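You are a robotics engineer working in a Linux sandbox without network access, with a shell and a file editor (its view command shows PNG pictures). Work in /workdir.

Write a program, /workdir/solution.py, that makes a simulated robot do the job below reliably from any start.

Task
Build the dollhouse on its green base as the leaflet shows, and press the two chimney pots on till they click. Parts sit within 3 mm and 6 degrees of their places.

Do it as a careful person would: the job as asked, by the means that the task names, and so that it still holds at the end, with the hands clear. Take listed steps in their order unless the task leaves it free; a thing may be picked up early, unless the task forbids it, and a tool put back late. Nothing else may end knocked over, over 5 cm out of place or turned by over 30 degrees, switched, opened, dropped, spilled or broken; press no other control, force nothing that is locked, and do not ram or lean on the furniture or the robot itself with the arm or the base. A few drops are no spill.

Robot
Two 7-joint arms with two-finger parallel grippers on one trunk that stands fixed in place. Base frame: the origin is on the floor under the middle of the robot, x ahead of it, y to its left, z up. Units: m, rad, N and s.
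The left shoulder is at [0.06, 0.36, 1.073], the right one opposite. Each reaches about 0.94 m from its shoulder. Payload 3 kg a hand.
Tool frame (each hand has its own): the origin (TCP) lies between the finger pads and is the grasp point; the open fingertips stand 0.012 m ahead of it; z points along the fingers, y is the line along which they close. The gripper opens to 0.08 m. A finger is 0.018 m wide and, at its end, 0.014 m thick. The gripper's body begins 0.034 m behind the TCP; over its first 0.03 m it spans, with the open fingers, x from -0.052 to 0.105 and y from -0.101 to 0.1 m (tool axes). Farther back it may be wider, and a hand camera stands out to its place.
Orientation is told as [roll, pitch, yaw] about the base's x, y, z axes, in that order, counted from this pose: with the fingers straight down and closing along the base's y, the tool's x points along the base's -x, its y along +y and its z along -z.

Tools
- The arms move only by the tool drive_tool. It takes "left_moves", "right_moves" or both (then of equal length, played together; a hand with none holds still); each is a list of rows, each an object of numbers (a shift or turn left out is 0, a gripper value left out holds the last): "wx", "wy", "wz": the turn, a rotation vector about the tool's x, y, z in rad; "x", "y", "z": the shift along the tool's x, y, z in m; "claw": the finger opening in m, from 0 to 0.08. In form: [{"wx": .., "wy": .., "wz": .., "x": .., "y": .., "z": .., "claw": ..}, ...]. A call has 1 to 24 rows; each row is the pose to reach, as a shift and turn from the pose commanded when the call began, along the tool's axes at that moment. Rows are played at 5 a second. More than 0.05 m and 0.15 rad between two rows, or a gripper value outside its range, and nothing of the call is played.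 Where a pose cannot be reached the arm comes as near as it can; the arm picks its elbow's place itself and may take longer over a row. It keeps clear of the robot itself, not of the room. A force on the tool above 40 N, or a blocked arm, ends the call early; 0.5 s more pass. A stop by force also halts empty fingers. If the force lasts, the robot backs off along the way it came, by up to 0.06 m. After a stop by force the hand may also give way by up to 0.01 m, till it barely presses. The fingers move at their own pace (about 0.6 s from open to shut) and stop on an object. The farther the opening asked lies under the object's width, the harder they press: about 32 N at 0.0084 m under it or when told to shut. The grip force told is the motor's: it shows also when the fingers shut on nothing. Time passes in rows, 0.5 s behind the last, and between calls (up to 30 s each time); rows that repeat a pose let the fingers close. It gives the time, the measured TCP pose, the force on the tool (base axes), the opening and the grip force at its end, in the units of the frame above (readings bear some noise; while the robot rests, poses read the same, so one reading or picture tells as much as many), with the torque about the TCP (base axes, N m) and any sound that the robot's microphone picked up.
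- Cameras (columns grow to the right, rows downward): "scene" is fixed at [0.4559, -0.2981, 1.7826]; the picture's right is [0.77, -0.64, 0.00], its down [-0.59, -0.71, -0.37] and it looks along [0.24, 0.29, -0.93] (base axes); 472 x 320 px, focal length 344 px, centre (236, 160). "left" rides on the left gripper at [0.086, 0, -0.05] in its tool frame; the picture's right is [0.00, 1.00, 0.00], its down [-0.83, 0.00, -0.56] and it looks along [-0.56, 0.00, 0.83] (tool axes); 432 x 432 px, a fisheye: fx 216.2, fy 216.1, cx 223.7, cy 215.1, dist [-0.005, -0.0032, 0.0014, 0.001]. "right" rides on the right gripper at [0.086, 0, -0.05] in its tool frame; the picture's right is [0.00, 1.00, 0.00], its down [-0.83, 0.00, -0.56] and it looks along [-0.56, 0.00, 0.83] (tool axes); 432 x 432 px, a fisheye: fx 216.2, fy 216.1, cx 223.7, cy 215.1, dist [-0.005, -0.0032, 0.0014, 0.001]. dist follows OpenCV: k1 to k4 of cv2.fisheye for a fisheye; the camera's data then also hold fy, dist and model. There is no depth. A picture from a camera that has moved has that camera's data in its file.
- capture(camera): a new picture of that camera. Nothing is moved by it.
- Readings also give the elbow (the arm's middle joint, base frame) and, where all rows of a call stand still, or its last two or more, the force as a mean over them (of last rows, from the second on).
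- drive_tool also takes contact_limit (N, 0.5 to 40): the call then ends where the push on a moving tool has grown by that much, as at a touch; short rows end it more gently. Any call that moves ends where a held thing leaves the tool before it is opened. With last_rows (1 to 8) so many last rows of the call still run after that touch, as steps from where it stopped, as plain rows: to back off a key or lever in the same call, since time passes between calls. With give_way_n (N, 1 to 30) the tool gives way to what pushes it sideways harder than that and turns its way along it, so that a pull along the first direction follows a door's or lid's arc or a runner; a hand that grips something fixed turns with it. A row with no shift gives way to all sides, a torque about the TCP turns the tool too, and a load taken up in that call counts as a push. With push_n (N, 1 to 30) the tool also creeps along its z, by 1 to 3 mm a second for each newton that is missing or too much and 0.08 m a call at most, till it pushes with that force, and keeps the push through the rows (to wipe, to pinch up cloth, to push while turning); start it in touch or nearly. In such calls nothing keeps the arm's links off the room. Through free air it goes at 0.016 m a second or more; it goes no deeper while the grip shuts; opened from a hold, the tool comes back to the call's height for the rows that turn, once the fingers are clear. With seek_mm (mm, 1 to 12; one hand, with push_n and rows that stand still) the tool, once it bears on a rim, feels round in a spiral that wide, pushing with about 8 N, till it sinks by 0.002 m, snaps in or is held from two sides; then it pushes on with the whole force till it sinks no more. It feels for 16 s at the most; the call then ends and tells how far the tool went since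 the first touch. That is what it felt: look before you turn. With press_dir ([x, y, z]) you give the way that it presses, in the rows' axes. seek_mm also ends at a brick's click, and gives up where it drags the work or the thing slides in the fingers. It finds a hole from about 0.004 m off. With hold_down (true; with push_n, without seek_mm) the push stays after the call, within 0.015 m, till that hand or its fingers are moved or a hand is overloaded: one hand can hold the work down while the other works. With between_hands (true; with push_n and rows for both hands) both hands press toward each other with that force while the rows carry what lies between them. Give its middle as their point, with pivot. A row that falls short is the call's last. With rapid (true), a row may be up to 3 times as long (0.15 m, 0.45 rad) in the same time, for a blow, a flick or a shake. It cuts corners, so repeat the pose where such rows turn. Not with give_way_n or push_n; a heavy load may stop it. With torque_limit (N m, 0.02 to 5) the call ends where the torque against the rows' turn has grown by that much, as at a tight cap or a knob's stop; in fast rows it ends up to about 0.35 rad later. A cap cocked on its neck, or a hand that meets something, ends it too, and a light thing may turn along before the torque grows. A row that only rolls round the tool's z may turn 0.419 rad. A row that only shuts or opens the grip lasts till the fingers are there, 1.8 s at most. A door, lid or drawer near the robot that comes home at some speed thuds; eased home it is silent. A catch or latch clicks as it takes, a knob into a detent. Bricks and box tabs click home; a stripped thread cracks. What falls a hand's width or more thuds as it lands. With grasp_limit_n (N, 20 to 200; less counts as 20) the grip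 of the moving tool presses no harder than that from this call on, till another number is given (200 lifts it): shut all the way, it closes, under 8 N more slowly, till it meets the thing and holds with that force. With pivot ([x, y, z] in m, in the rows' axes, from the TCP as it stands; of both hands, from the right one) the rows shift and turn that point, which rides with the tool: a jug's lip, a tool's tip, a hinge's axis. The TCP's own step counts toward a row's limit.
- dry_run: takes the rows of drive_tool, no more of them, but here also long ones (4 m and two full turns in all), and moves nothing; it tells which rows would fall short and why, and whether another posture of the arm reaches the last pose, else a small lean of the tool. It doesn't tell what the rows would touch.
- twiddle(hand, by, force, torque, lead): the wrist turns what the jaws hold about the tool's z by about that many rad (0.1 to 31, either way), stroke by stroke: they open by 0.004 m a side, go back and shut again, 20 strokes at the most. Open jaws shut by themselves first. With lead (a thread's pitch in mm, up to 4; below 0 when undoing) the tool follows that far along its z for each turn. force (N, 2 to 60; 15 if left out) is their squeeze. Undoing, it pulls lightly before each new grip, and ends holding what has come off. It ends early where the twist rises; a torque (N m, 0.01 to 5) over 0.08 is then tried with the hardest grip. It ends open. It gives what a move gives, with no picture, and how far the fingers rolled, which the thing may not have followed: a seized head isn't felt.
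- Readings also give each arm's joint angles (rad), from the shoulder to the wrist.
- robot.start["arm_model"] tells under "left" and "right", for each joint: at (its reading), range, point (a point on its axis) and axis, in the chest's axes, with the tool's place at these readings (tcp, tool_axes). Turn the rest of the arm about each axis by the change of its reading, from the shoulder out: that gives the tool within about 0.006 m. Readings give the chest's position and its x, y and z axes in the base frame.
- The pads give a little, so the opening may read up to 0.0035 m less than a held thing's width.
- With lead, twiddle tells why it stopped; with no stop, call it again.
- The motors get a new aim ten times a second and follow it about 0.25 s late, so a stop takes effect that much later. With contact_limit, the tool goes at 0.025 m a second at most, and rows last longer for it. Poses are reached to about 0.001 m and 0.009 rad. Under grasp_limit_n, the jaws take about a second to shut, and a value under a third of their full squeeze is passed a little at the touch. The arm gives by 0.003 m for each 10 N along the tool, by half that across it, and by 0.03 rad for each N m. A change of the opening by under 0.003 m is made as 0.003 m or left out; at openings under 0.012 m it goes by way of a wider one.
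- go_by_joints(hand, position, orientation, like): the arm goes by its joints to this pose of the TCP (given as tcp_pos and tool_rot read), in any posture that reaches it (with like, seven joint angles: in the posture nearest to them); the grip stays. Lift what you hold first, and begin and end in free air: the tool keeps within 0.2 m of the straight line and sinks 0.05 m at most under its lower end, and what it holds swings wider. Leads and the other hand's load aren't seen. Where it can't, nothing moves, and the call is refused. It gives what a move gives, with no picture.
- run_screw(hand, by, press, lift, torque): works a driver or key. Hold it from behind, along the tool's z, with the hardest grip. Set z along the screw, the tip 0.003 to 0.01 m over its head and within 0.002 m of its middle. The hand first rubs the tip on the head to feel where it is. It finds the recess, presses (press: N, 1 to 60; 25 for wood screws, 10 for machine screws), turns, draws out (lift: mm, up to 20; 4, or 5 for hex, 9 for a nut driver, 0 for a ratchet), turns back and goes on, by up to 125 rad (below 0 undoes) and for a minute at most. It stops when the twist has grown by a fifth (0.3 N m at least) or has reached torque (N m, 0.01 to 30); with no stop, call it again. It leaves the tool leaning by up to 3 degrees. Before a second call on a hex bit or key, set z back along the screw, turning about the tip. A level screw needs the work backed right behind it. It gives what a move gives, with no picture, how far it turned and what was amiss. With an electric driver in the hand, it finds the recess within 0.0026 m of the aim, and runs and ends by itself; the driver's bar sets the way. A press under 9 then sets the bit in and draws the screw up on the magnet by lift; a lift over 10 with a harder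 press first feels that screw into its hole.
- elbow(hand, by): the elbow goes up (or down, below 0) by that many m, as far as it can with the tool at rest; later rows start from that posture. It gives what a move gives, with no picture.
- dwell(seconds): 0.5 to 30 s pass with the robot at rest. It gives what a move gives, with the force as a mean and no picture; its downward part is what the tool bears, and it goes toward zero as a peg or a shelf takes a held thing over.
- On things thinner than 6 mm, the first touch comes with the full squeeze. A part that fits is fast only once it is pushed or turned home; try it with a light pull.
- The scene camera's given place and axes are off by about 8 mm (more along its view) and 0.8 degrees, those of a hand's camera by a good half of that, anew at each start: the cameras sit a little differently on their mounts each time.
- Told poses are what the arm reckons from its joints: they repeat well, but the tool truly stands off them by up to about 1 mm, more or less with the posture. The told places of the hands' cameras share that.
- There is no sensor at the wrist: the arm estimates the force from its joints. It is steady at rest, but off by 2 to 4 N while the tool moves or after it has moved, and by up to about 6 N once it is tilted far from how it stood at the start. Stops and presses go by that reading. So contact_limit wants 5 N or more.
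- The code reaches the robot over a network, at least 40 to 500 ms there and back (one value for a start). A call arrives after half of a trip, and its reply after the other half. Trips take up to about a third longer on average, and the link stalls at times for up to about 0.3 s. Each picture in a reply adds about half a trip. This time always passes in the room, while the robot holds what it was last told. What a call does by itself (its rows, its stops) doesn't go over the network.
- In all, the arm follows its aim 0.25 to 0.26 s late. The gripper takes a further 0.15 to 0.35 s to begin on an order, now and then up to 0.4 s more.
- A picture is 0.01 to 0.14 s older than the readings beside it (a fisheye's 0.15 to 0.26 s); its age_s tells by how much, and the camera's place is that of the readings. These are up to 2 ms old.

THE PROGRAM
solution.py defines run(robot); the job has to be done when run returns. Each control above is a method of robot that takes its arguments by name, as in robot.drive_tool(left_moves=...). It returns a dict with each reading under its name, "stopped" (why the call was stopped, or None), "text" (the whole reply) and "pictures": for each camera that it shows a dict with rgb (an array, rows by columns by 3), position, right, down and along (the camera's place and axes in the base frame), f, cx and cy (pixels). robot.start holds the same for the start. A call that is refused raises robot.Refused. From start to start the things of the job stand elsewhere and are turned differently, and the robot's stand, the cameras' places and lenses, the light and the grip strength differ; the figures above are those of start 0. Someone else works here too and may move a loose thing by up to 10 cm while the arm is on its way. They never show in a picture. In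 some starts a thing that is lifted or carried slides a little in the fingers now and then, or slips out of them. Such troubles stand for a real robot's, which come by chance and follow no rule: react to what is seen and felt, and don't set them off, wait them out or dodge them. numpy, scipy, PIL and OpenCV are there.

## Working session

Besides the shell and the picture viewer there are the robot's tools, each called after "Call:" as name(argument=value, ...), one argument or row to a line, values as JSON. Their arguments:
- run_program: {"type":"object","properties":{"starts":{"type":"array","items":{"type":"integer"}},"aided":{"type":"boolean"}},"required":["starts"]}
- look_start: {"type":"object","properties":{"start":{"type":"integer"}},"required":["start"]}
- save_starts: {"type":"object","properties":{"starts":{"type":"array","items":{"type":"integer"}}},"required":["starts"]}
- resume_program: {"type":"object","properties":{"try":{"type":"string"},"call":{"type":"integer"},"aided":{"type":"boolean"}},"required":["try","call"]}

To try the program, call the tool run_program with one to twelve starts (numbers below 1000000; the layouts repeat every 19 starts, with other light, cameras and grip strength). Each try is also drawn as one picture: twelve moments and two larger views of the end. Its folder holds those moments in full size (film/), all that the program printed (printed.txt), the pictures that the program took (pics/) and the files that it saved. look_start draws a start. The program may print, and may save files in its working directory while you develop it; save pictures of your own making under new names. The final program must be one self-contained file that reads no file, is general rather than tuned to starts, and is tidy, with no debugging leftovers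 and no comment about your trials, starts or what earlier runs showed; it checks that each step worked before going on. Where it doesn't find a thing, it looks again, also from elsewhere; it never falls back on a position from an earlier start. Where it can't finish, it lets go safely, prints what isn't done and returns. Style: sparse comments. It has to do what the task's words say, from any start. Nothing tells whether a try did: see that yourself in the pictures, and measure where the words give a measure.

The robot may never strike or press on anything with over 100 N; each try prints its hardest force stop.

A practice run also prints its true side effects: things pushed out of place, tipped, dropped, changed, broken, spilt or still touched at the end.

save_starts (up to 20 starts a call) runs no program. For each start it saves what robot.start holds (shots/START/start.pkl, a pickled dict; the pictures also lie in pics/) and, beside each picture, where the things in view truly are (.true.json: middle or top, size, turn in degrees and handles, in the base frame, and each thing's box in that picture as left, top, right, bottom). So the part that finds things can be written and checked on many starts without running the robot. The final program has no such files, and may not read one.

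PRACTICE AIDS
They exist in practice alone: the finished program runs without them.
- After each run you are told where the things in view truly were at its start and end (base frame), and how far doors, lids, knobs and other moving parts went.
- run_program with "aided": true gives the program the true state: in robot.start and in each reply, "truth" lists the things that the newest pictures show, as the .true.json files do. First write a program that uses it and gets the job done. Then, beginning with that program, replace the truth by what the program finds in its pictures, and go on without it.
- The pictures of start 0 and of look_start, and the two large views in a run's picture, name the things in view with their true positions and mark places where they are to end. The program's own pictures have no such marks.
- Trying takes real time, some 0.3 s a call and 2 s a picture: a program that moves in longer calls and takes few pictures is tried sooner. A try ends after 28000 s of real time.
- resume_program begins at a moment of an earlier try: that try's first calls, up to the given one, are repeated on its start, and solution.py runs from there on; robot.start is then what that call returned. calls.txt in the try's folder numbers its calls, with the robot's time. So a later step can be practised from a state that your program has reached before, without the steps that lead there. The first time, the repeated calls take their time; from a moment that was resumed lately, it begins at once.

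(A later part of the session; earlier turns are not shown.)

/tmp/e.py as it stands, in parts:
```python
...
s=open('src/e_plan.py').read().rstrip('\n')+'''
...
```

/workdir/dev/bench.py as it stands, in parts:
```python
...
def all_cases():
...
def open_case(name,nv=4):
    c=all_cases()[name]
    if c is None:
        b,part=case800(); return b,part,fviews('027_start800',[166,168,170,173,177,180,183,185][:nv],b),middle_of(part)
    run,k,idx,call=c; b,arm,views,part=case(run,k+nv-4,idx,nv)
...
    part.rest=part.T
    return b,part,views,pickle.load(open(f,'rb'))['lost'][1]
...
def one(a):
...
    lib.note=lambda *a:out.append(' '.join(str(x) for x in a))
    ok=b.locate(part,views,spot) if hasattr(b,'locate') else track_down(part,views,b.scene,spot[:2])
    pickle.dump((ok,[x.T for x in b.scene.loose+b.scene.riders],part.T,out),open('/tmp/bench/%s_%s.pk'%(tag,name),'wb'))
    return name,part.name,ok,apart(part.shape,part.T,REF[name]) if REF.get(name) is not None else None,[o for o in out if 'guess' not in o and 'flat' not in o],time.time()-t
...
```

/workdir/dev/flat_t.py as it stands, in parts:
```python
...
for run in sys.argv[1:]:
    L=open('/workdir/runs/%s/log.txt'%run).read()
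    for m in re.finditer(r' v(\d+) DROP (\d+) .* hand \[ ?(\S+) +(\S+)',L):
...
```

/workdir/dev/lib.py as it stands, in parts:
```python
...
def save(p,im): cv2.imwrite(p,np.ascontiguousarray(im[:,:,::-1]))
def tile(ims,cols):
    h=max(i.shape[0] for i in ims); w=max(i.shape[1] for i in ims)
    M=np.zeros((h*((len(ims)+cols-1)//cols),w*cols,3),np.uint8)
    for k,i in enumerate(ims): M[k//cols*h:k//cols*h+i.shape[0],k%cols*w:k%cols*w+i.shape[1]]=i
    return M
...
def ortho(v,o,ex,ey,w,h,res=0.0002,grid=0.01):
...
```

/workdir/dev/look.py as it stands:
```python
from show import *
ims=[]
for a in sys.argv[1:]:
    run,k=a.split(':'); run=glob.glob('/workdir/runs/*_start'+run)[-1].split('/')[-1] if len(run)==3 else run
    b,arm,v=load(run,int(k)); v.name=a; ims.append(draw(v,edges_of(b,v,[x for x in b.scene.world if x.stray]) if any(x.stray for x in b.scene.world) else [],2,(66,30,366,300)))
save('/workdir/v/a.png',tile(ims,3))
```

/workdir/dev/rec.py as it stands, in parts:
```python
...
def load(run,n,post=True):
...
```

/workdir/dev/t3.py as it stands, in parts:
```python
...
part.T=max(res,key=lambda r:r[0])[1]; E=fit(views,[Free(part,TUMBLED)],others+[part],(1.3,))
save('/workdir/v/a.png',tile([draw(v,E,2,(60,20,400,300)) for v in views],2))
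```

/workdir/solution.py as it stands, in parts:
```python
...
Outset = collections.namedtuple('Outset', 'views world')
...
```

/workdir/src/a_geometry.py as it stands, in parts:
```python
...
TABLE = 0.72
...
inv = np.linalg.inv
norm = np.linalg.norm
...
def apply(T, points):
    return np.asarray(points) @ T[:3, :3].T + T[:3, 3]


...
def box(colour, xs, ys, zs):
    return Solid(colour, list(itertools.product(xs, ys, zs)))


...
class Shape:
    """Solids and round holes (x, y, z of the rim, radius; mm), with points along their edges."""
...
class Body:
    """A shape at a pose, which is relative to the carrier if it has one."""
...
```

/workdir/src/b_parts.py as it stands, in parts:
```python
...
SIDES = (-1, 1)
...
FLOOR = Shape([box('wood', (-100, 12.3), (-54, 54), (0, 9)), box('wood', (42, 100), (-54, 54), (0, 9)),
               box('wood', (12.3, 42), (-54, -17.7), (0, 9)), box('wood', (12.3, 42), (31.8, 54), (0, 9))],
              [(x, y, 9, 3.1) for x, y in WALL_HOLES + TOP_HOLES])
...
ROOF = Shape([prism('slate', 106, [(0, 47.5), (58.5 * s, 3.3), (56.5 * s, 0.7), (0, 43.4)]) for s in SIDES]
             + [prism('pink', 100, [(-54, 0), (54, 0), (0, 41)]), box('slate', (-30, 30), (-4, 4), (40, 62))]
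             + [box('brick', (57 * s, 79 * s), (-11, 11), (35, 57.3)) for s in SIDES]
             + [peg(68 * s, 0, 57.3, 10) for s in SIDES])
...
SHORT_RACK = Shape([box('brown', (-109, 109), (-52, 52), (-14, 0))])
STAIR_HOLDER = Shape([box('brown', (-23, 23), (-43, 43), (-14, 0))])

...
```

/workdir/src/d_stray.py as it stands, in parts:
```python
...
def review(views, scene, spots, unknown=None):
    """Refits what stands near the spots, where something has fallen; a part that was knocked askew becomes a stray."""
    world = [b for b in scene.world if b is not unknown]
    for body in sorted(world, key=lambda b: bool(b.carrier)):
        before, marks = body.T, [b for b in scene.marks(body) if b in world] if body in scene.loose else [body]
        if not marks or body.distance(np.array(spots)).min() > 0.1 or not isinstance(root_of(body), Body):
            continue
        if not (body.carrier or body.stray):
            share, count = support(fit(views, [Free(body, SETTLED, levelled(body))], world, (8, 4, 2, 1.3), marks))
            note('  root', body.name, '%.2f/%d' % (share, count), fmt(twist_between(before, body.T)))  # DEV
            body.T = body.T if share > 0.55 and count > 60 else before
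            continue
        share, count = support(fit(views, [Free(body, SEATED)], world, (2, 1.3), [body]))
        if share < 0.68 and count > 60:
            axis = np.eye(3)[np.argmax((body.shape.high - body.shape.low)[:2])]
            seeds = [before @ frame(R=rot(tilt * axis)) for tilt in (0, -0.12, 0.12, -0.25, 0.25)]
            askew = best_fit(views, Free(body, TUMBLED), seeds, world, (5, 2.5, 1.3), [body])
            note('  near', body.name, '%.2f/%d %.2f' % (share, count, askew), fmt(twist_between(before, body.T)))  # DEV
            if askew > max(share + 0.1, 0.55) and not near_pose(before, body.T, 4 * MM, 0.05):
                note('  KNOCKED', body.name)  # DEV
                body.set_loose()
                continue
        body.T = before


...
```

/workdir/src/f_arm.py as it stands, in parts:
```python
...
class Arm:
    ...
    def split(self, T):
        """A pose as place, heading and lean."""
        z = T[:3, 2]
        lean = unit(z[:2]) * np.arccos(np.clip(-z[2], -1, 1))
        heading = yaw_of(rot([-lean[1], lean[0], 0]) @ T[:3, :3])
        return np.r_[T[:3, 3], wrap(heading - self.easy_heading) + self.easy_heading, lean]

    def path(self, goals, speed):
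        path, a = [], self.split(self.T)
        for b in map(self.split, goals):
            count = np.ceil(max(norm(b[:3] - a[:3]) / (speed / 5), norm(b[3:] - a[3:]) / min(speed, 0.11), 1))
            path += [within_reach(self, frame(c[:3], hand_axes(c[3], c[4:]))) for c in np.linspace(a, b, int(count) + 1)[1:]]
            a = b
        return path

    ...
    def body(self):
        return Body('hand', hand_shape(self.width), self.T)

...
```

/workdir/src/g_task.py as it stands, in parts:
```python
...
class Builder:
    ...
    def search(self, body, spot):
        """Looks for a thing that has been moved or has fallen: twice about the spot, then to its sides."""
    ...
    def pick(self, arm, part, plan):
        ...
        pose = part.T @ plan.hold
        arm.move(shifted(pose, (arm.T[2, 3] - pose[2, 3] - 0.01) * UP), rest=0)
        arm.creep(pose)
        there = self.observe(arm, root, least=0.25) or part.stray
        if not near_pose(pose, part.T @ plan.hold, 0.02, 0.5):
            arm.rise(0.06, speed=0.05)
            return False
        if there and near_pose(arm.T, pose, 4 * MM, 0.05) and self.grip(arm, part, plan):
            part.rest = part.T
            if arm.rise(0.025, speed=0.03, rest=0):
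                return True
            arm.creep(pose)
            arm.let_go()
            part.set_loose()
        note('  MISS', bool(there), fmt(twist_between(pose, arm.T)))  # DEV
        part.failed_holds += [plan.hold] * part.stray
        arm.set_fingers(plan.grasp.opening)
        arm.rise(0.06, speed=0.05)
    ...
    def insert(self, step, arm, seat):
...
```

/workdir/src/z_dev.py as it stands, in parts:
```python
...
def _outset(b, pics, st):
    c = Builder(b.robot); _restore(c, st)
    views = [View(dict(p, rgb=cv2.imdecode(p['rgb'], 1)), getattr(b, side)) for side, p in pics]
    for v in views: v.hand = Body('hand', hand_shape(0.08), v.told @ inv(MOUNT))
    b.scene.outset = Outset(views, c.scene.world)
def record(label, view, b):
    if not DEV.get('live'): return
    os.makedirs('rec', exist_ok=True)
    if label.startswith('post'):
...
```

```bash
cd /workdir/dev; cat > bsum.py <<'E'
from bench import *
tag=sys.argv[1]; C=all_cases(); line=[]
for name,c in C.items():
    f='/tmp/bench/%s_%s.pk'%(tag,name)
    if not os.path.exists(f): continue
    ok,Ts,T,out=pickle.load(open(f,'rb')); tr=[o for o in out if 'track' in o][-1]; sh=float(re.search(r'\d\.\d\d',tr)[0])
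    old=''
    if c:
        for l in open('/workdir/runs/%s/log.txt'%c[0]):
            if ' v%d '%c[1] in l and 'track' in l: old=l
    vec=lambda s:np.array([float(x) for x in re.search(r'\[(.*?)\]',s)[1].split()])
    same=old and norm(vec(old)-vec(tr))<0.011 and float(re.search(r'\d\.\d\d',old[old.index('track'):])[0])>0.58
    near=[re.sub(' +',' ',o) for o in out if 'near' in o or 'KNOCKED' in o]
    roots=[re.sub(' +',' ',o) for o in out if 'root' in o and norm(np.array([float(x) for x in re.search(r'\[(.*?)\|',o)[1].split()]))>2.5]
    if same and ok and not any('KNOCKED' in o for o in near) and not roots: line.append('%s=%.2f'%(name,sh)); continue
    print(name,ok,re.sub(' +',' ',tr),'| OLD',re.sub(' +',' ',old[old.index('track')+6:].strip())[:50] if old else '',near,roots)
print(len(line),' '.join(line))
E
python bsum.py a | cut -c1-1500; awk '{print $NF}' o1.txt | sort -n | tail -3
```

```text
601:42 True  track door 0.65 [0.84 0.07 0.78] up [-0. -0.01 1. ] | OLD door 0.48 [ 0.93 -0.086 0.743] up [ 0.97 -0.24 -0. [' near door wall 0.59/473 0.60 [-0.1 0.8 -0.3|9 2 -1]', ' near window 0.68/93 0.72 [-0.2 -2.4 1.3|-56 8 -9]', ' near window 0.62/64 0.63 [-2.3 -0.7 -1.5|23 33 -12]', ' near staircase 0.62/163 0.63 [0.3 0.1 -1.3|11 -6 12]'] []
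604:47 True  track window 0.82 [0.834 0.215 0.741] up [-0.02 -1. 0.04] | OLD window 0.81 [0.834 0.215 0.741] up [0.03 1. 0.04] [] [' root long rack 0.77/1287 [-22.8 5.6 -0.3|-5 2 -47]']
604:110 True  track inner wall 0.77 [0.632 0.269 0.736] up [-0.97 -0.23 0.07] | OLD inner wall 0.77 [0.632 0.269 0.736] up [-0.97 -0.2 [' near side wall 0.46/357 0.80 [-0.0 0.5 1.2|-2 -219 2]', ' KNOCKED side wall'] []
604:161 True  track window 0.80 [0.803 0.296 0.746] up [-0.01 -0.01 1. ] | OLD window 0.80 [0.803 0.296 0.746] up [0.01 0.01 1. ] [' near side wall 0.47/263 0.79 [0.4 1.6 1.6|3 -210 1]', ' KNOCKED side wall'] []
604:202 True  track side wall 0.81 [0.647 0.346 0.768] up [0.2 0.01 0.98] | OLD side wall 0.61 [0.64 0.363 0.769] up [0.33 0. 0.95 [' near side wall 0.40/238 0.80 [-9.8 -1.4 0.1|3 -7 11]', ' KNOCKED side wall', ' near inner wall 0.61/273 0.76 [-9.4 -0.0 1.4|1 200 14]', ' KNOCKED inner wall'] [' root short rack 0.53/517 [-10.0 0.3 0.8|-0 -3 15]']
605:30 True  track door wall 0.80 [0.833 0.325 0.738] up [-0. -1. -0.02] | OLD door wall 0.80 [0.833 0.325 0.738] up [-0. -1. -0. [' near window wall 0.39/483 0.79 [-0.4 0.7 0.4|-211 -1 0]', ' KNOCKED window wall', ' near door 0.66/118 0.66 [0.3 0.5 2.3|-10 10 -3]', ' near window 0.63/108 0.66 [-0.7 -1.6 2.3|-49 -14 -3]', ' near window 0.63/105 0.66 [-1.2 -2.2 3.3|-68 12 -5]', ' near window 0.68/103 0.68 [-1.1 1.7 3.0|58 33 -13]'] []
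605:49 True  track door 0.66 [0.863 0.077 0.776] up [0.01 0.01 1. ] | OLD door 0.53 [ 0.932 -0.005 0.729] up [-0.92 -0.15 -0 [' near door wall 0.61/480 0.61 [-0.2 0.7 -0.0|9 2 0]', ' near staircase 0.63/182 0.62 [-0.2 0.3 -0.9|12 3 17]'] [' root long rack 0.43/486 [1.8 4.5 0.5|-12 2 -25]']
606:50 True  track door 0.64 [0.839 0.09 0.776] up [-0.01 -0.02 1. ] | OLD door 0.53 [ 0.916 -0.047 0.727] up [-0.92 -0.17 -0 [' near door wall 0.58/489 0.58 [-0.2 0.8 -0.0|10 1 -1]', ' near window 0.64/100 0.65 [-1.0 0.9 1.7|12 26 -5]', ' near window 0.64/66 0.69 [-0.6 0.7 -0.4|34 23 4]', ' near staircase 0.60/187 0.59 [-0.1 0.0 -1.0|9 1 17]'] []
608:19 True  track staircase 0.76 [ 0.893 -0.391 0.733] up [ 1. -0.01 -0.01] | OLD  [] []
609:26 True  track staircase 0.67 [ 0.876 -0.036 0.768] up [-0. -1. -0.01] | OLD staircase 0.67 [ 0.876 -0.036 0.768] up [-0. -1. - [] [' root chimney pot 0.72/17 [1.0 2.5 0.1|-0 0 -0]']
609:58 True  track door 0.66 [0.815 0.232 0.741] up [ 0.03 -1. 0.04] | OLD door 0.45 [ 0.923 -0.109 0.732] up [ 0.95 -0.32 -0 [' near door wall 0.68/475 0.68 [-0.1 0.7 -0.2|8 3 0]', ' near window 0.59/87 0.61 [0.1 -0.7 4.6|-39 19 5]', ' near window 0.66/62 0.70 [1.5 -0.3 2.5|-10 30 20]', ' near staircase 0.61/155 0.61 [-0.6 0.4 -1.7|11 16 30]'] []
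610:47 True  track door 0.69 [0.684 0.034 0.753] up [ 0. -0.96 -0.28] | OLD door 0.54 [ 0.929 -0.068 0.724] up [ 0.91 -0.28 0. [' near staircase 0.60/194 0.60 [0.3 -0.0 -1.0|5 2 4]'] []
700:116 True  track side wall 0.80 [0.615 0.312 0.773] up [0. 0.15 0.99] | OLD side wall 0.47 [0.655 0.312 0.778] up [-0. -0.09 1 [] []
700:132 False  track side wall 0.39 [0.882 0.424 0.759] up [ 0.65 0.76 -0.06] | OLD side wall 0.26 [0.813 0.12 0.85 ] up [-0.18 -0.02  [] []
700:197 True  track roof 0.81 [ 0.652 -0.223 0.772] up [0. 0.01 1. ] | OLD roof 0.48 [ 0.645 -0.223 0.755] up [-0.01 0.03 1.  [] []
701:67 True  track inner wall 0.79 [0.64 0.295 0.738] up [-1. -0. 0.] | OLD inner wall 0.80 [0.64 0.295 0.738] up [ 1. 0. -0.] [' near side wall 0.41/375 0.78 [-0.2 -0.1 1.5|0 -210 1]', ' KNOCKED side wall'] []
702:109 True  track side wall 0.76 [0.782 0.042 0.82 ] up [-1. 0.01 -0.04] | OLD side wall 0.30 [0.783 0.101 0.848] up [ 0.12 -0.12 [] []
702:265 True  track roof 0.77 [ 0.644 -0.238 0.771] up [ 0. -0.01 1. ] | OLD roof 0.33 [ 0.639 -0.237 0.739] up [ 0.01 -0.59 -0 [] []
704:111 True  track side wall 0.76 [ 0.724 -0.02 0.851] up [0. 0. 1.] | OLD side wall 0.34 [ 0.737 -0.082 0.824] up [-0.05 0.9 [' near staircase 0.25/68 0.31 [0.1 0.7 0.8|33 175 -3]'] []
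704:316 False  track side wall 0.32 [0.916 0.073 0.766] up [-0.48 0.84 -0.25] | OLD side wall 0.23 [0.766 0.104 0.853] up [-0.08 -0.03 [' near side wall 0.66/96 0.68 [0.8 0.6 -0.5|1 7 -3]'] []
705:132 False  track side wall 0.30 [0.883 0.426 0.772] up [ 0.53 0.11 -0.84] | OLD side wall 0.24 [0.514 0.115 0.721] up [-0.92 -0.37 [] []
707:151 False  track chimney pot 0.38 [ 0.83 -0.2 0.73] up [-0.16 -0.99 -0. ] | OLD chimney pot 0.55 [ 0.764 -0.044 0.946] up [ 0.87 0 [] []
708:162 True  track roof 0.80 [ 0.72 -0.2 0.77] up [0.09 0.01 1. ] | OLD roof 0.41 [ 0.722 -0.202 0.763] up [ 0.04 -0.01 1. [] []
800:0 True  track side wall 0.83 [0.64 0.34 0.77] up [ 0.2 -0. 0.98] | OLD  [] []
53 600:19=0.72 601:19=0.81 601:30=0.75 602:19=0.79 602:43=0.69 602:63=0.77 602:69=0.77 602:116=0.77 602:128=0.85 602:152=0.78 603:19=0.78 603:30=0.79 603:49=0.73 604:19=0.76 604:33=0.77 604:76=0.71 604:127=0.82 604:144=0.79 605:19=0.72 606:19=0.71 606:38=0.78 607:19=0.76 607:30=0.76 607:55=0.74 607:100=0.81 607:114=0.83 607:136=0.65 607:152=0.83 609:19=0.77 609:46=0.76 610:19=0.76 610:34=0.79 611:19=0.77 611:31=0.81 611:48=0.75 611:95=0.82 611:109=0.80 700:30=0.70 700:70=0.73 701:42=0.84 701:136=0.74 701:155=0.63 702:61=0.76 702:127=0.82 702:259=0.78 703:43=0.77 703:64=0.74 703:105=0.76 703:135=0.79 703:158=0.78 704:48=0.76 704:59=0.74 704:73=0.78
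30s
30s
46s
```

```bash
cd /workdir/dev; tail -12 o1.txt | cut -c1-200
```

```text
IndexError: list index out of range
"""

The above exception was the direct cause of the following exception:

Traceback (most recent call last):
  File "/workdir/dev/bench.py", line 37, in <module>
    for name,pn,ok,d,out,t in P.imap(one,[(tag,n) for n in names]):
                              ~~~~~~^^^^^^^^^^^^^^^^^^^^^^^^^^^^^^
IndexError: list index out of range
```

```bash
cd /workdir/dev; grep -B12 "^IndexError" o1.txt | head -14 | cut -c1-160; python - <<'E'
import sys; sys.path.insert(0,'/workdir/dev'); from ed import *
sub('/workdir/dev/bench.py',"if 0<=int(f[-6:-3])-call<4][0]","if 0<=int(f.split('drop')[-1][:-3])-call<4][0]")
E
N=$(python -c "
from bench import *
print(' '.join(n for n in all_cases() if n>='705'))"); (python bench.py a $N > o1.txt 2>&1 &) ; awk '/c283 v90 DROP/{on=1} on{print} /END/{if(on)exit}' ../runs/026_start711/log.txt | grep -v guess | cut -c1-210
```

```text
multiprocessing.pool.RemoteTraceback: 
"""
Traceback (most recent call last):
  File "/workdir/dev/bench.py", line 28, in one
    tag,name=a; t=time.time(); b,part,views,spot=open_case(name); out=[]
                                                 ~~~~~~~~~^^^^^^
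  File "/workdir/dev/bench.py", line 21, in open_case
    f=[f for f in glob.glob('/workdir/runs/%s/rec/drop*.st'%run) if 0<=int(f[-6:-3])-call<4][0]
      ~~~~~~~~~~~~~~~~~~~~~~~~~~~~~~~~~~~~~~~~~~~~~~~~~~~~~~~~~~~~~~~~~~~~~~~~~~~~~~~~~~~~~~^^^
IndexError: list index out of range
"""
  668 c283 v90 DROP 18 side wall hand [0.73  0.044 0.997] rest [0.624 0.271 0.769]
  688 c293 v94   track side wall 0.83 [0.691 0.067 0.786] up [-0.    0.99 -0.11]
  688 c293 v94    flat 0.81 0.83 -3.0 [-0.01  0.11  0.  ]
  688 c293 v94 
  688 c293 v94 == side wall left lean 55 cost 4.9 w8 skew [ 1.8 -0.  -2.6]
  705 c295 v95 see side wall 0.66/116 [0.0 0.0 -0.6|-0 -3 1]
  711 c298 v96 see side wall 0.54/112 [-0.3 0.1 -1.5|-0 3 2]
  714 c299 v96   grip 8.1 [-0.8 0.7 0.7|-1 2 -5]
  725 c303 v97 see base 0.44/187 [-2.2 8.4 0.2|2 2 -7] held 0.71/63 [-1.1 0.3 1.7|-0 -2 -1]
  756 c314 v101 find base [(0.24, 0.18), (0.29, 0.18), (0.16, 0.12), (0.19, 0.12)]
  789 c324 v105 find base [(0.25, 0.23), (0.31, 0.23)]
  816 c333 v109 find base [(0.34, 0.15), (0.34, 0.15), (0.44, 0.13), (0.47, 0.13)]
  833 c337 v110   SHORT right hand : row 7 (row 7: the arm would meet the other arm; short by 0.015 m and 0.017 rad)
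  833 c337 v110   UNWIND [0.735, 0.819, 0.122, 1.119, -0.18, 0.686, -3.044]
  834 c338 v110   SHORT right hand : row 1 (row 1: the arm would meet the other arm; short by 0.031 m and 0.0 rad)
  843 c340 v110   SHORT right hand : row 17 (row 17: the arm would meet the other arm; short by 0.013 m and 0.035 rad)
  843 c340 v110   UNWIND [0.703, 0.571, 0.133, 1.445, -0.171, 0.618, -2.815]
  844 c341 v110   SHORT right hand : row 1 (row 1: the arm would meet the other arm; short by 0.031 m and 0.0 rad)
  852 c343 v110   SHORT right hand : row 17 (row 17: the arm would meet the other arm; short by 0.013 m and 0.035 rad)
  852 c343 v110   UNWIND [0.702, 0.572, 0.134, 1.44, -0.169, 0.632, -2.815]
  853 c344 v110   SHORT right hand : row 1 (row 1: the arm would meet the other arm; short by 0.031 m and 0.0 rad)
  857 c345 v110 END Trouble('the right hand cannot reach its place')
```

```bash
cd /workdir/dev; awk '/v61 +track/{on=1} on{print} /v135 +track/{if(on)exit}' ../runs/026_start710/log.txt | grep -v "guess\|dry\|JOINTS" | cut -c6-170 | awk 'NR<42 || NR>155'; echo; awk '/v172 +track/{on=1} on{print} /v178 +track/{if(on)exit}' ../runs/026_start705/log.txt | grep -v "guess\|dry\|JOINTS" | cut -c6-170
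```

```text
 c183 v61   track side wall 0.81 [ 0.708 -0.092  0.739] up [-0.95 -0.17 -0.26]
 c183 v61 
 c184 v61 == side wall left lean 18 cost 41.6 w70 skew [0.2 0.  0.2]
 c186 v62 see side wall 0.76/151 [0.5 1.2 -0.4|5 -11 8]
 c189 v63 see side wall 0.81/65 [-0.8 1.1 0.3|4 4 -4]
 c190 v63   grip 71.8 [-0.8 -0.4 1.0|2 9 4]
 c191 v63   HANDOVER to right cost 10.2 [0.    0.018 0.008] [ 0.   -0.87  0.5 ]
 c194 v64 see side wall 0.66/58 [-1.5 2.4 0.8|-13 65 -7] held 0.31/57 [-0.9 -0.1 0.7|-2 11 1]
 c197 v65 see side wall 0.68/99 [-2.6 -0.8 1.4|10 -2 59]
 c199 v66 see side wall 0.65/81 [0.2 0.3 -1.3|-7 8 -1]
 c200 v66   grip 8.0 [-1.5 -0.2 -0.4|0 5 -6]
 c203 v66   HANDOVER to left cost 8.9 [0.    0.008 0.061] [-0.   -0.26 -0.97]
 c207 v67 see side wall 0.70/46 [-0.1 0.4 -0.1|-1 1 -0] held 0.71/46 [-1.0 0.5 -0.9|0 8 2]
 c209 v68 see side wall 0.61/94 [0.2 0.8 -0.8|-15 1 3]
 c211 v69 see side wall 0.52/130 [0.2 -0.6 -1.7|-11 -3 -8]
 c212 v69   grip 8.0 [-0.4 0.3 1.6|2 11 8]
 c216 v69   UNWIND [-2.091, 0.627, 2.025, 2.536, -0.661, 1.023, -2.136]
 c226 v70 see base 0.68/274 [0.8 -1.6 0.2|2 0 -9] held 0.61/82 [-0.7 0.4 2.1|1 12 2]
 c228 v70   STOP stopped in row 11 (left hand): touch [-0.4  0.1  0.8]
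 c229 v70   STOP stopped in row 6 (left hand): touch [-1.1 -1.7 -0.6]
 c229 v70   TOUCH on the way down
 c231 v71 see base 0.69/245 [-0.1 0.1 -0.2|-0 0 -3] held 0.33/84 [0.0 0.6 0.5|-0 19 -2] SLID 0.71/96 [-0.1 0.4 3.2|3 396 0]
 c235 v72 see base 0.60/350 [0.3 -1.0 -0.5|-3 -1 4] held 0.73/94 [-0.3 0.5 3.3|3 396 2]
 c235 v72   off [-8.9 -22.2 11.3|3 -0 -7]
 c237 v73 see base 0.61/347 [0.1 -0.1 0.1|-1 -1 0] held 0.71/94 [-0.9 0.3 3.2|3 396 2]
 c237 v73   off [-8.2 -22.1 10.5|2 0 0]
 c239 v74 see base 0.60/349 [-0.1 -0.2 -0.3|-0 0 0] held 0.72/95 [-1.0 0.5 3.4|2 396 2]
 c239 v74   off [-9.3 -23.8 11.2|-1 6 1]
 c241 v75 see base 0.60/348 [-0.2 0.1 -0.0|0 -0 -0] held 0.72/94 [-1.0 0.1 3.5|2 396 -1]
 c241 v75   off [-8.3 -22.8 10.6|-3 -3 3]
 c242 v75   STOP stopped in row 9 (left hand): touch [ 0.4 -0.7  1.2]
 c242 v75   height 8.4 [ 0.4 -0.7  1.2]
 c245 v76 see base 0.61/351 [0.2 -0.1 0.2|0 1 2] held 0.73/94 [-0.7 0.4 3.3|3 394 1]
 c245 v76   off [-9.1 -23.3 11.6|2 1 -8]
 c247 v77 see base 0.59/346 [-0.1 0.1 -0.2|-1 -0 -2] held 0.73/94 [-0.8 0.4 3.4|3 394 2]
 c247 v77   off [-8.3 -21.9 10.6|-2 -4 12]
 c249 v78 see base 0.60/350 [0.2 -0.0 0.2|1 -0 0] held 0.72/94 [-0.9 0.3 3.3|3 394 1]
 c249 v78   off [-8.9 -22.7 10.5|2 1 -6]
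 c251 v79 see base 0.59/346 [-0.2 -0.1 -0.0|-0 0 1] held 0.73/92 [-1.0 0.2 3.4|4 394 0]
 c251 v79   off [-8.5 -23.1 10.8|3 -0 3]
 c252 v79   STOP stopped in row 10 (left hand): touch [ 2.3 -0.1  2.2]
 c367 v125   off [-11.3 -23.3 11.2|5 -7 4]
 c369 v126 see base 0.58/358 [-0.2 -0.1 0.1|-1 -0 -1] held 0.74/94 [-1.1 0.2 3.2|3 405 -0]
 c369 v126   off [-12.0 -23.7 10.7|0 0 4]
 c371 v127 see base 0.59/358 [0.2 0.1 -0.1|-0 -0 1] held 0.75/93 [-1.0 0.3 3.3|3 404 0]
 c371 v127   off [-12.1 -24.1 11.1|1 1 -6]
 c372 v127   STOP stopped in row 10 (left hand): touch [-0.2 -1.3  1.4]
 c372 v127   height 7.9 [-0.2 -1.3  1.4]
 c373 v127   LAY DOWN [0.625 0.008 0.82 ] [-0.12 -0.07 -0.99]
 c385 v131   track side wall 0.28 [0.636 0.009 0.79 ] up [-0.12 -0.14  0.98]
 c395 v135   track side wall 0.28 [0.635 0.007 0.794] up [0.12 0.14 0.98]

 c564 v172   track chimney pot 0.78 [ 0.749 -0.139  0.73 ] up [-0.12  0.99  0.05]
 c564 v172    flat 0.78 0.78 -1.5 [ 0.05  0.01 -0.  ]
 c564 v172 
 c564 v172 == chimney pot right lean 15 cost 28.9 w16 skew [ 0. -0.  0.]
 c566 v173 see chimney pot 0.77/34 [-0.3 0.0 -0.8|-0 3 0]
 c569 v174 see chimney pot 0.71/56 [-0.0 0.2 -1.5|-0 7 0]
 c570 v174   grip 15.9 [-1.9 0.1 0.3|-2 3 -9]
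 c571 v174   LAY DOWN [ 0.747 -0.132  0.687] [-0.05  0.26 -0.97]
 c575 v174   STOP stopped in row 10 (right hand): touch [-0.9  0.4  1.8]
 c576 v174   STOP stopped in row 2 (right hand): touch [-0.2  0.6  0.5]
 c587 v178   track chimney pot 0.81 [ 0.748 -0.138  0.728] up [ 0.08 -1.   -0.03]
```

```bash
cd /workdir/dev; cat > t4.py <<'E'
from bench import *
ims=[]
for name,vs in (('700:197',(0,1,2,3)),('708:162',(0,1,2,3)),('705:172',(0,1,2,3))):
    b,part,views,spot=open_case(name); O=b.scene.outset.world
    for o in [x for x in O if x.shape in (FLOOR,ROOF)]:
        c=o.T[:3,3]*[1,1,0]+[0,0,TABLE+0.018]
        v=min(views,key=lambda v:norm(v.T[:2,3]-c[:2]))
        if norm(v.T[:2,3]-c[:2])>0.2: continue
        im=ortho(v,c-0.09*o.T[:3,0]-0.06*o.T[:3,1],o.T[:3,0],o.T[:3,1],0.18,0.12,0.0004); im=np.uint8(np.clip(im*1.5,0,255)).copy(); cv2.putText(im,name+o.name+str((apply(inv(o.T),v.T[:3,3])*1e3).round()),(3,14),0,0.5,(255,255,0)); ims.append(im)
save('/workdir/v/a.png',tile(ims,3))
E
python t4.py; grep -h -o "board rest[^;]*" ../runs/0*/printed.txt | head -3; python - <<'E'
import json,glob
for f in glob.glob('/workdir/shots/*/**/*.true.json',recursive=True):
    d=json.load(open(f)); d=d if isinstance(d,list) else d.get('things',d)
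    for t in d:
        if isinstance(t,dict) and 'rest' in t['name']: print(t); raise SystemExit
E
```

```text
(no output)
```

View /workdir/v/a.png

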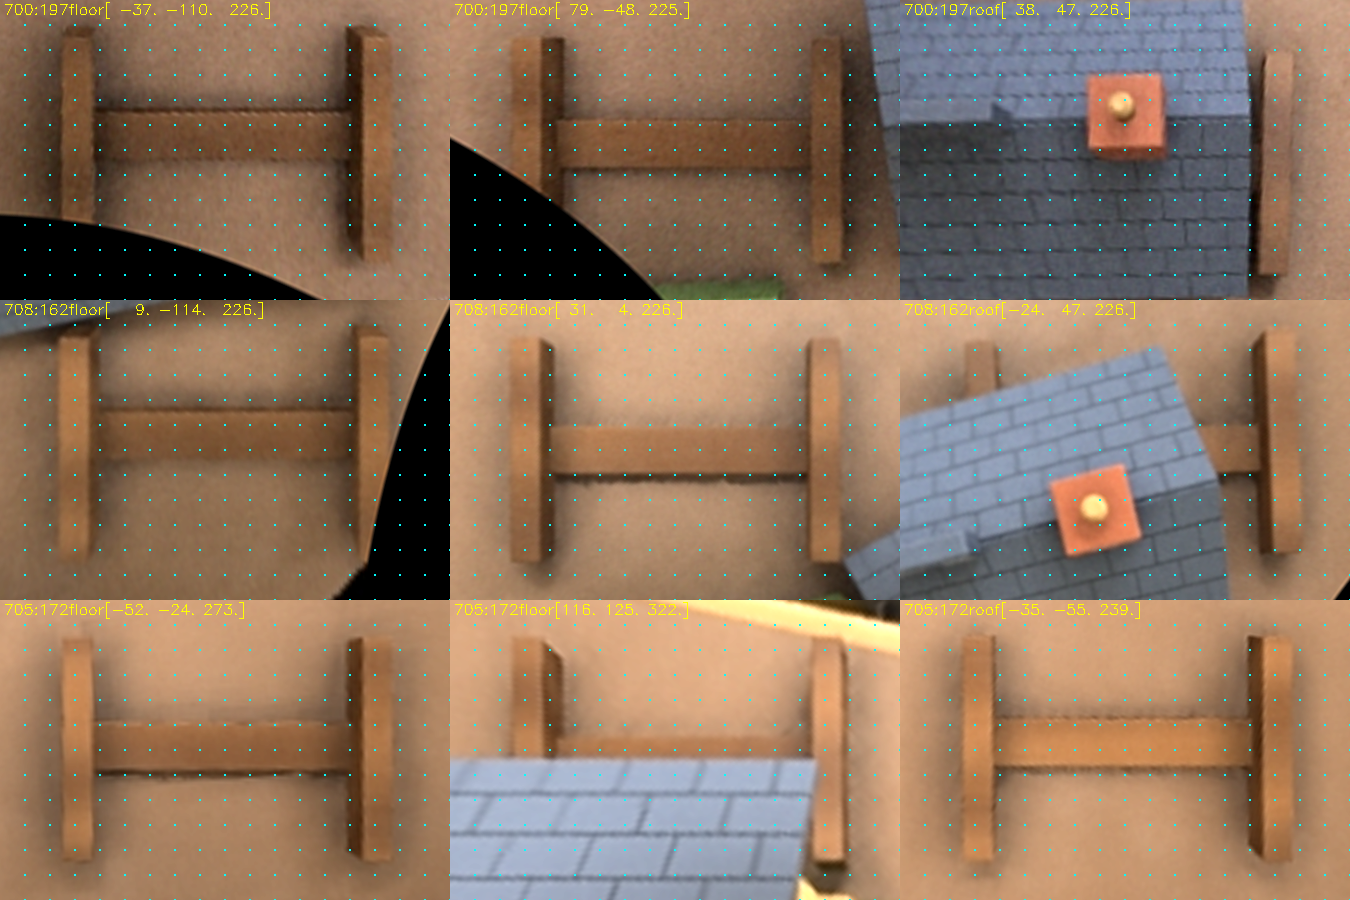

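```bash
cd /workdir/dev; python - <<'E'
import sys; sys.path.insert(0,'/workdir/dev'); from ed import *
sub('b_parts.py',"STAIR_HOLDER = ","""BOARD_REST = Shape([box('brown', (54 * s, 66 * s), (-45, 45), (-18, 0)) for s in SIDES]
                   + [box('brown', (-54, 54), (-10, 10), (-18, -12))])
STAIR_HOLDER = """)
sub('z_dev.py',"    b.scene.outset = Outset(views, c.scene.world)\n","""    b.scene.outset = Outset(views, c.scene.world)
    for x, y in zip(b.scene.loose, c.scene.loose):
        if x.shape in (FLOOR, ROOF) and (x.carrier or x.stray): b.scene.world.append(Body('rest', BOARD_REST, y.T))
""")
sub('g_task.py',"            part.rest = part.T\n","""            if part.shape in (FLOOR, ROOF) and not part.stray:
                self.scene.world.append(Body('rest', BOARD_REST, part.T))
            part.rest = part.T
""")
sub('d_stray.py',"if not marks or body.distance","if not marks or body.shape is BOARD_REST or body.distance")
E
awk '/v161 +track/{on=1} on{print} /END/{if(on)exit}' ../runs/026_start710/log.txt | grep  "track\|DRAG\|dragged\|==\|MISS\|END\|####" | cut -c6-150 | head -24;echo;  awk '/v50 +track/{on=1} on{print} /END/{if(on)exit}' ../runs/026_start709/log.txt | grep  "track\|DRAG\|dragged\|==\|MISS\|END\|####" | cut -c6-150 | head -32; python look.py 710:158 710:163 709:53 709:65 706:135 709:194
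```

```text
 c475 v161   track inner wall 0.71 [0.745 0.072 0.742] up [ 1.    0.01 -0.  ]
 c475 v161   DRAG left [-17. -10.   0.] cost 7.9 lean 17 [0.731 0.074 0.761]
 c478 v161   dragged [-16.  -9.   0.] [-0.1  0.   4. ]
 c489 v165   track inner wall 0.72 [0.73  0.062 0.742] up [-1.   -0.01  0.  ]
 c489 v165   DRAG left [17. 10.  0.] cost 6.9 lean 17 [0.713 0.08  0.761]
 c493 v165   dragged [18.  8.  1.] [-3.1 -1.9  7. ]
 c503 v169   track inner wall 0.72 [0.746 0.072 0.742] up [ 1.  0. -0.]
 c503 v169   DRAG left [-17. -10.   0.] cost 6.7 lean 17 [0.74  0.074 0.761]
 c507 v169   dragged [-15.  -8.   1.] [2.6 2.1 6.2]
 c517 v173   track inner wall 0.69 [0.735 0.066 0.741] up [1.   0.01 0.01]
 c517 v173   DRAG left [17. 10.  0.] cost 8.0 lean 17 [0.714 0.068 0.761]
 c520 v173   dragged [17.  9.  1.] [-3.1 -2.7  4.6]
 c531 v177   track inner wall 0.69 [0.751 0.072 0.742] up [-1.  0.  0.]
 c531 v177   DRAG left [-17. -10.   0.] cost 3.0 lean 17 [0.745 0.077 0.761]
 c535 v177   dragged [-15.  -8.   1.] [4.4 2.7 6.7]
 c545 v181   track inner wall 0.69 [0.738 0.065 0.742] up [-1.   -0.    0.01]
 c545 v181   DRAG left [17. 10.  0.] cost 2.5 lean 17 [0.728 0.07  0.761]
 c549 v181   dragged [17.  9.  1.] [-4.7 -3.3  5.7]
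 c559 v185   track inner wall 0.70 [0.752 0.071 0.742] up [-1.  0.  0.]
 c559 v185   DRAG left [-17.  10.   0.] cost 1.3 lean 17 [0.732 0.082 0.761]
 c563 v185   dragged [-16.   7.   1.] [ 0.7 -4.8  5.2]
 c573 v189   track inner wall 0.70 [0.738 0.07  0.742] up [-1. -0.  0.]
 c573 v189   DRAG left [20.  0.  0.] cost 2.1 lean 17 [0.722 0.076 0.761]
 c577 v189   dragged [19. -1.  1.] [-5.  -2.2  7.2]

 c151 v50   track side wall 0.77 [0.731 0.264 0.746] up [0.82 0.   0.58]
 c151 v50 == side wall left lean 39 cost 41.0 w8 skew [ 0.6  0.  -0. ]
 c157 v52   MISS True [0.5 -0.6 -0.2|-1 1 -2]
 c168 v56   track side wall 0.80 [0.728 0.274 0.735] up [ 0.95 -0.01  0.3 ]
 c168 v56   DRAG left [ 20. -35.   0.] cost 2.1 lean 17 [0.743 0.245 0.757]
 c172 v56   dragged [ 18. -35.  -2.] [-4.   2.1  8.1]
 c181 v60   track side wall 0.81 [0.736 0.25  0.732] up [-0.97 -0.04  0.22]
 c181 v60   DRAG left [ 35. -20.   9.] cost 4.5 lean 17 [0.775 0.214 0.759]
 c186 v60   dragged [ 35. -19. -10.] [-3.6  5.8  4.4]
 c195 v64   track side wall 0.83 [0.731 0.25  0.724] up [-1.   -0.01 -0.04]
 c195 v64   DRAG left [-20.   0.   0.] cost 2.5 lean 0 [0.738 0.247 0.74 ]
 c198 v64   dragged [-17.   0.  -0.] [4.2 0.9 5.8]
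 c208 v68   track side wall 0.82 [0.715 0.25  0.724] up [-1.   -0.01 -0.  ]
 c208 v68   DRAG left [-20.   0.   0.] cost 2.8 lean 0 [0.737 0.257 0.74 ]
 c211 v68   dragged [-19.  -0.  -0.] [3.8 1.1 5.9]
 c221 v72   track side wall 0.84 [0.707 0.25  0.724] up [1.   0.   0.01]
 c221 v72   DRAG left [-20.   0.   0.] cost 3.1 lean 0 [0.736 0.243 0.74 ]
 c224 v72   dragged [-17.  -0.  -0.] [4.6 0.6 6.3]
 c234 v76   track side wall 0.83 [0.7   0.25  0.724] up [-1.   -0.01  0.01]
 c234 v76   DRAG left [-20.   0.   0.] cost 5.8 lean 0 [0.735 0.26  0.74 ]
 c237 v76   dragged [-17.  -0.  -0.] [ 4.  -0.6  4.2]
 c247 v80   track side wall 0.83 [0.693 0.25  0.724] up [1.   0.01 0.  ]
 c247 v80 == side wall left lean 0 cost 50.8 w5 skew [0. 0. 0.]
 c271 v87   track side wall 0.60 [0.706 0.203 0.718] up [-0.8   0.    0.59]
 c271 v87   DRAG left [-35.  20.   0.] cost 7.1 lean 0 [0.707 0.153 0.753]
 c275 v87   dragged [-34.  19. -10.] [ 2.6 -2.1  5.2]
 c284 v91   track side wall 0.82 [0.679 0.21  0.731] up [-0.98  0.01 -0.21]
 c284 v91   DRAG right [17. 10.  0.] cost 12.9 lean 34 [0.663 0.171 0.758]
 c295 v91   dragged [ 17.   9. -10.] [-1.9  0.1  3.9]
 c306 v95   track side wall 0.84 [0.68  0.211 0.731] up [-0.98  0.   -0.2 ]
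 c306 v95   DRAG left [17. 10.  0.] cost 9.3 lean 0 [0.686 0.17  0.748]
 c309 v95   dragged [17.  8. -8.] [-3.4 -0.2  6.8]
```

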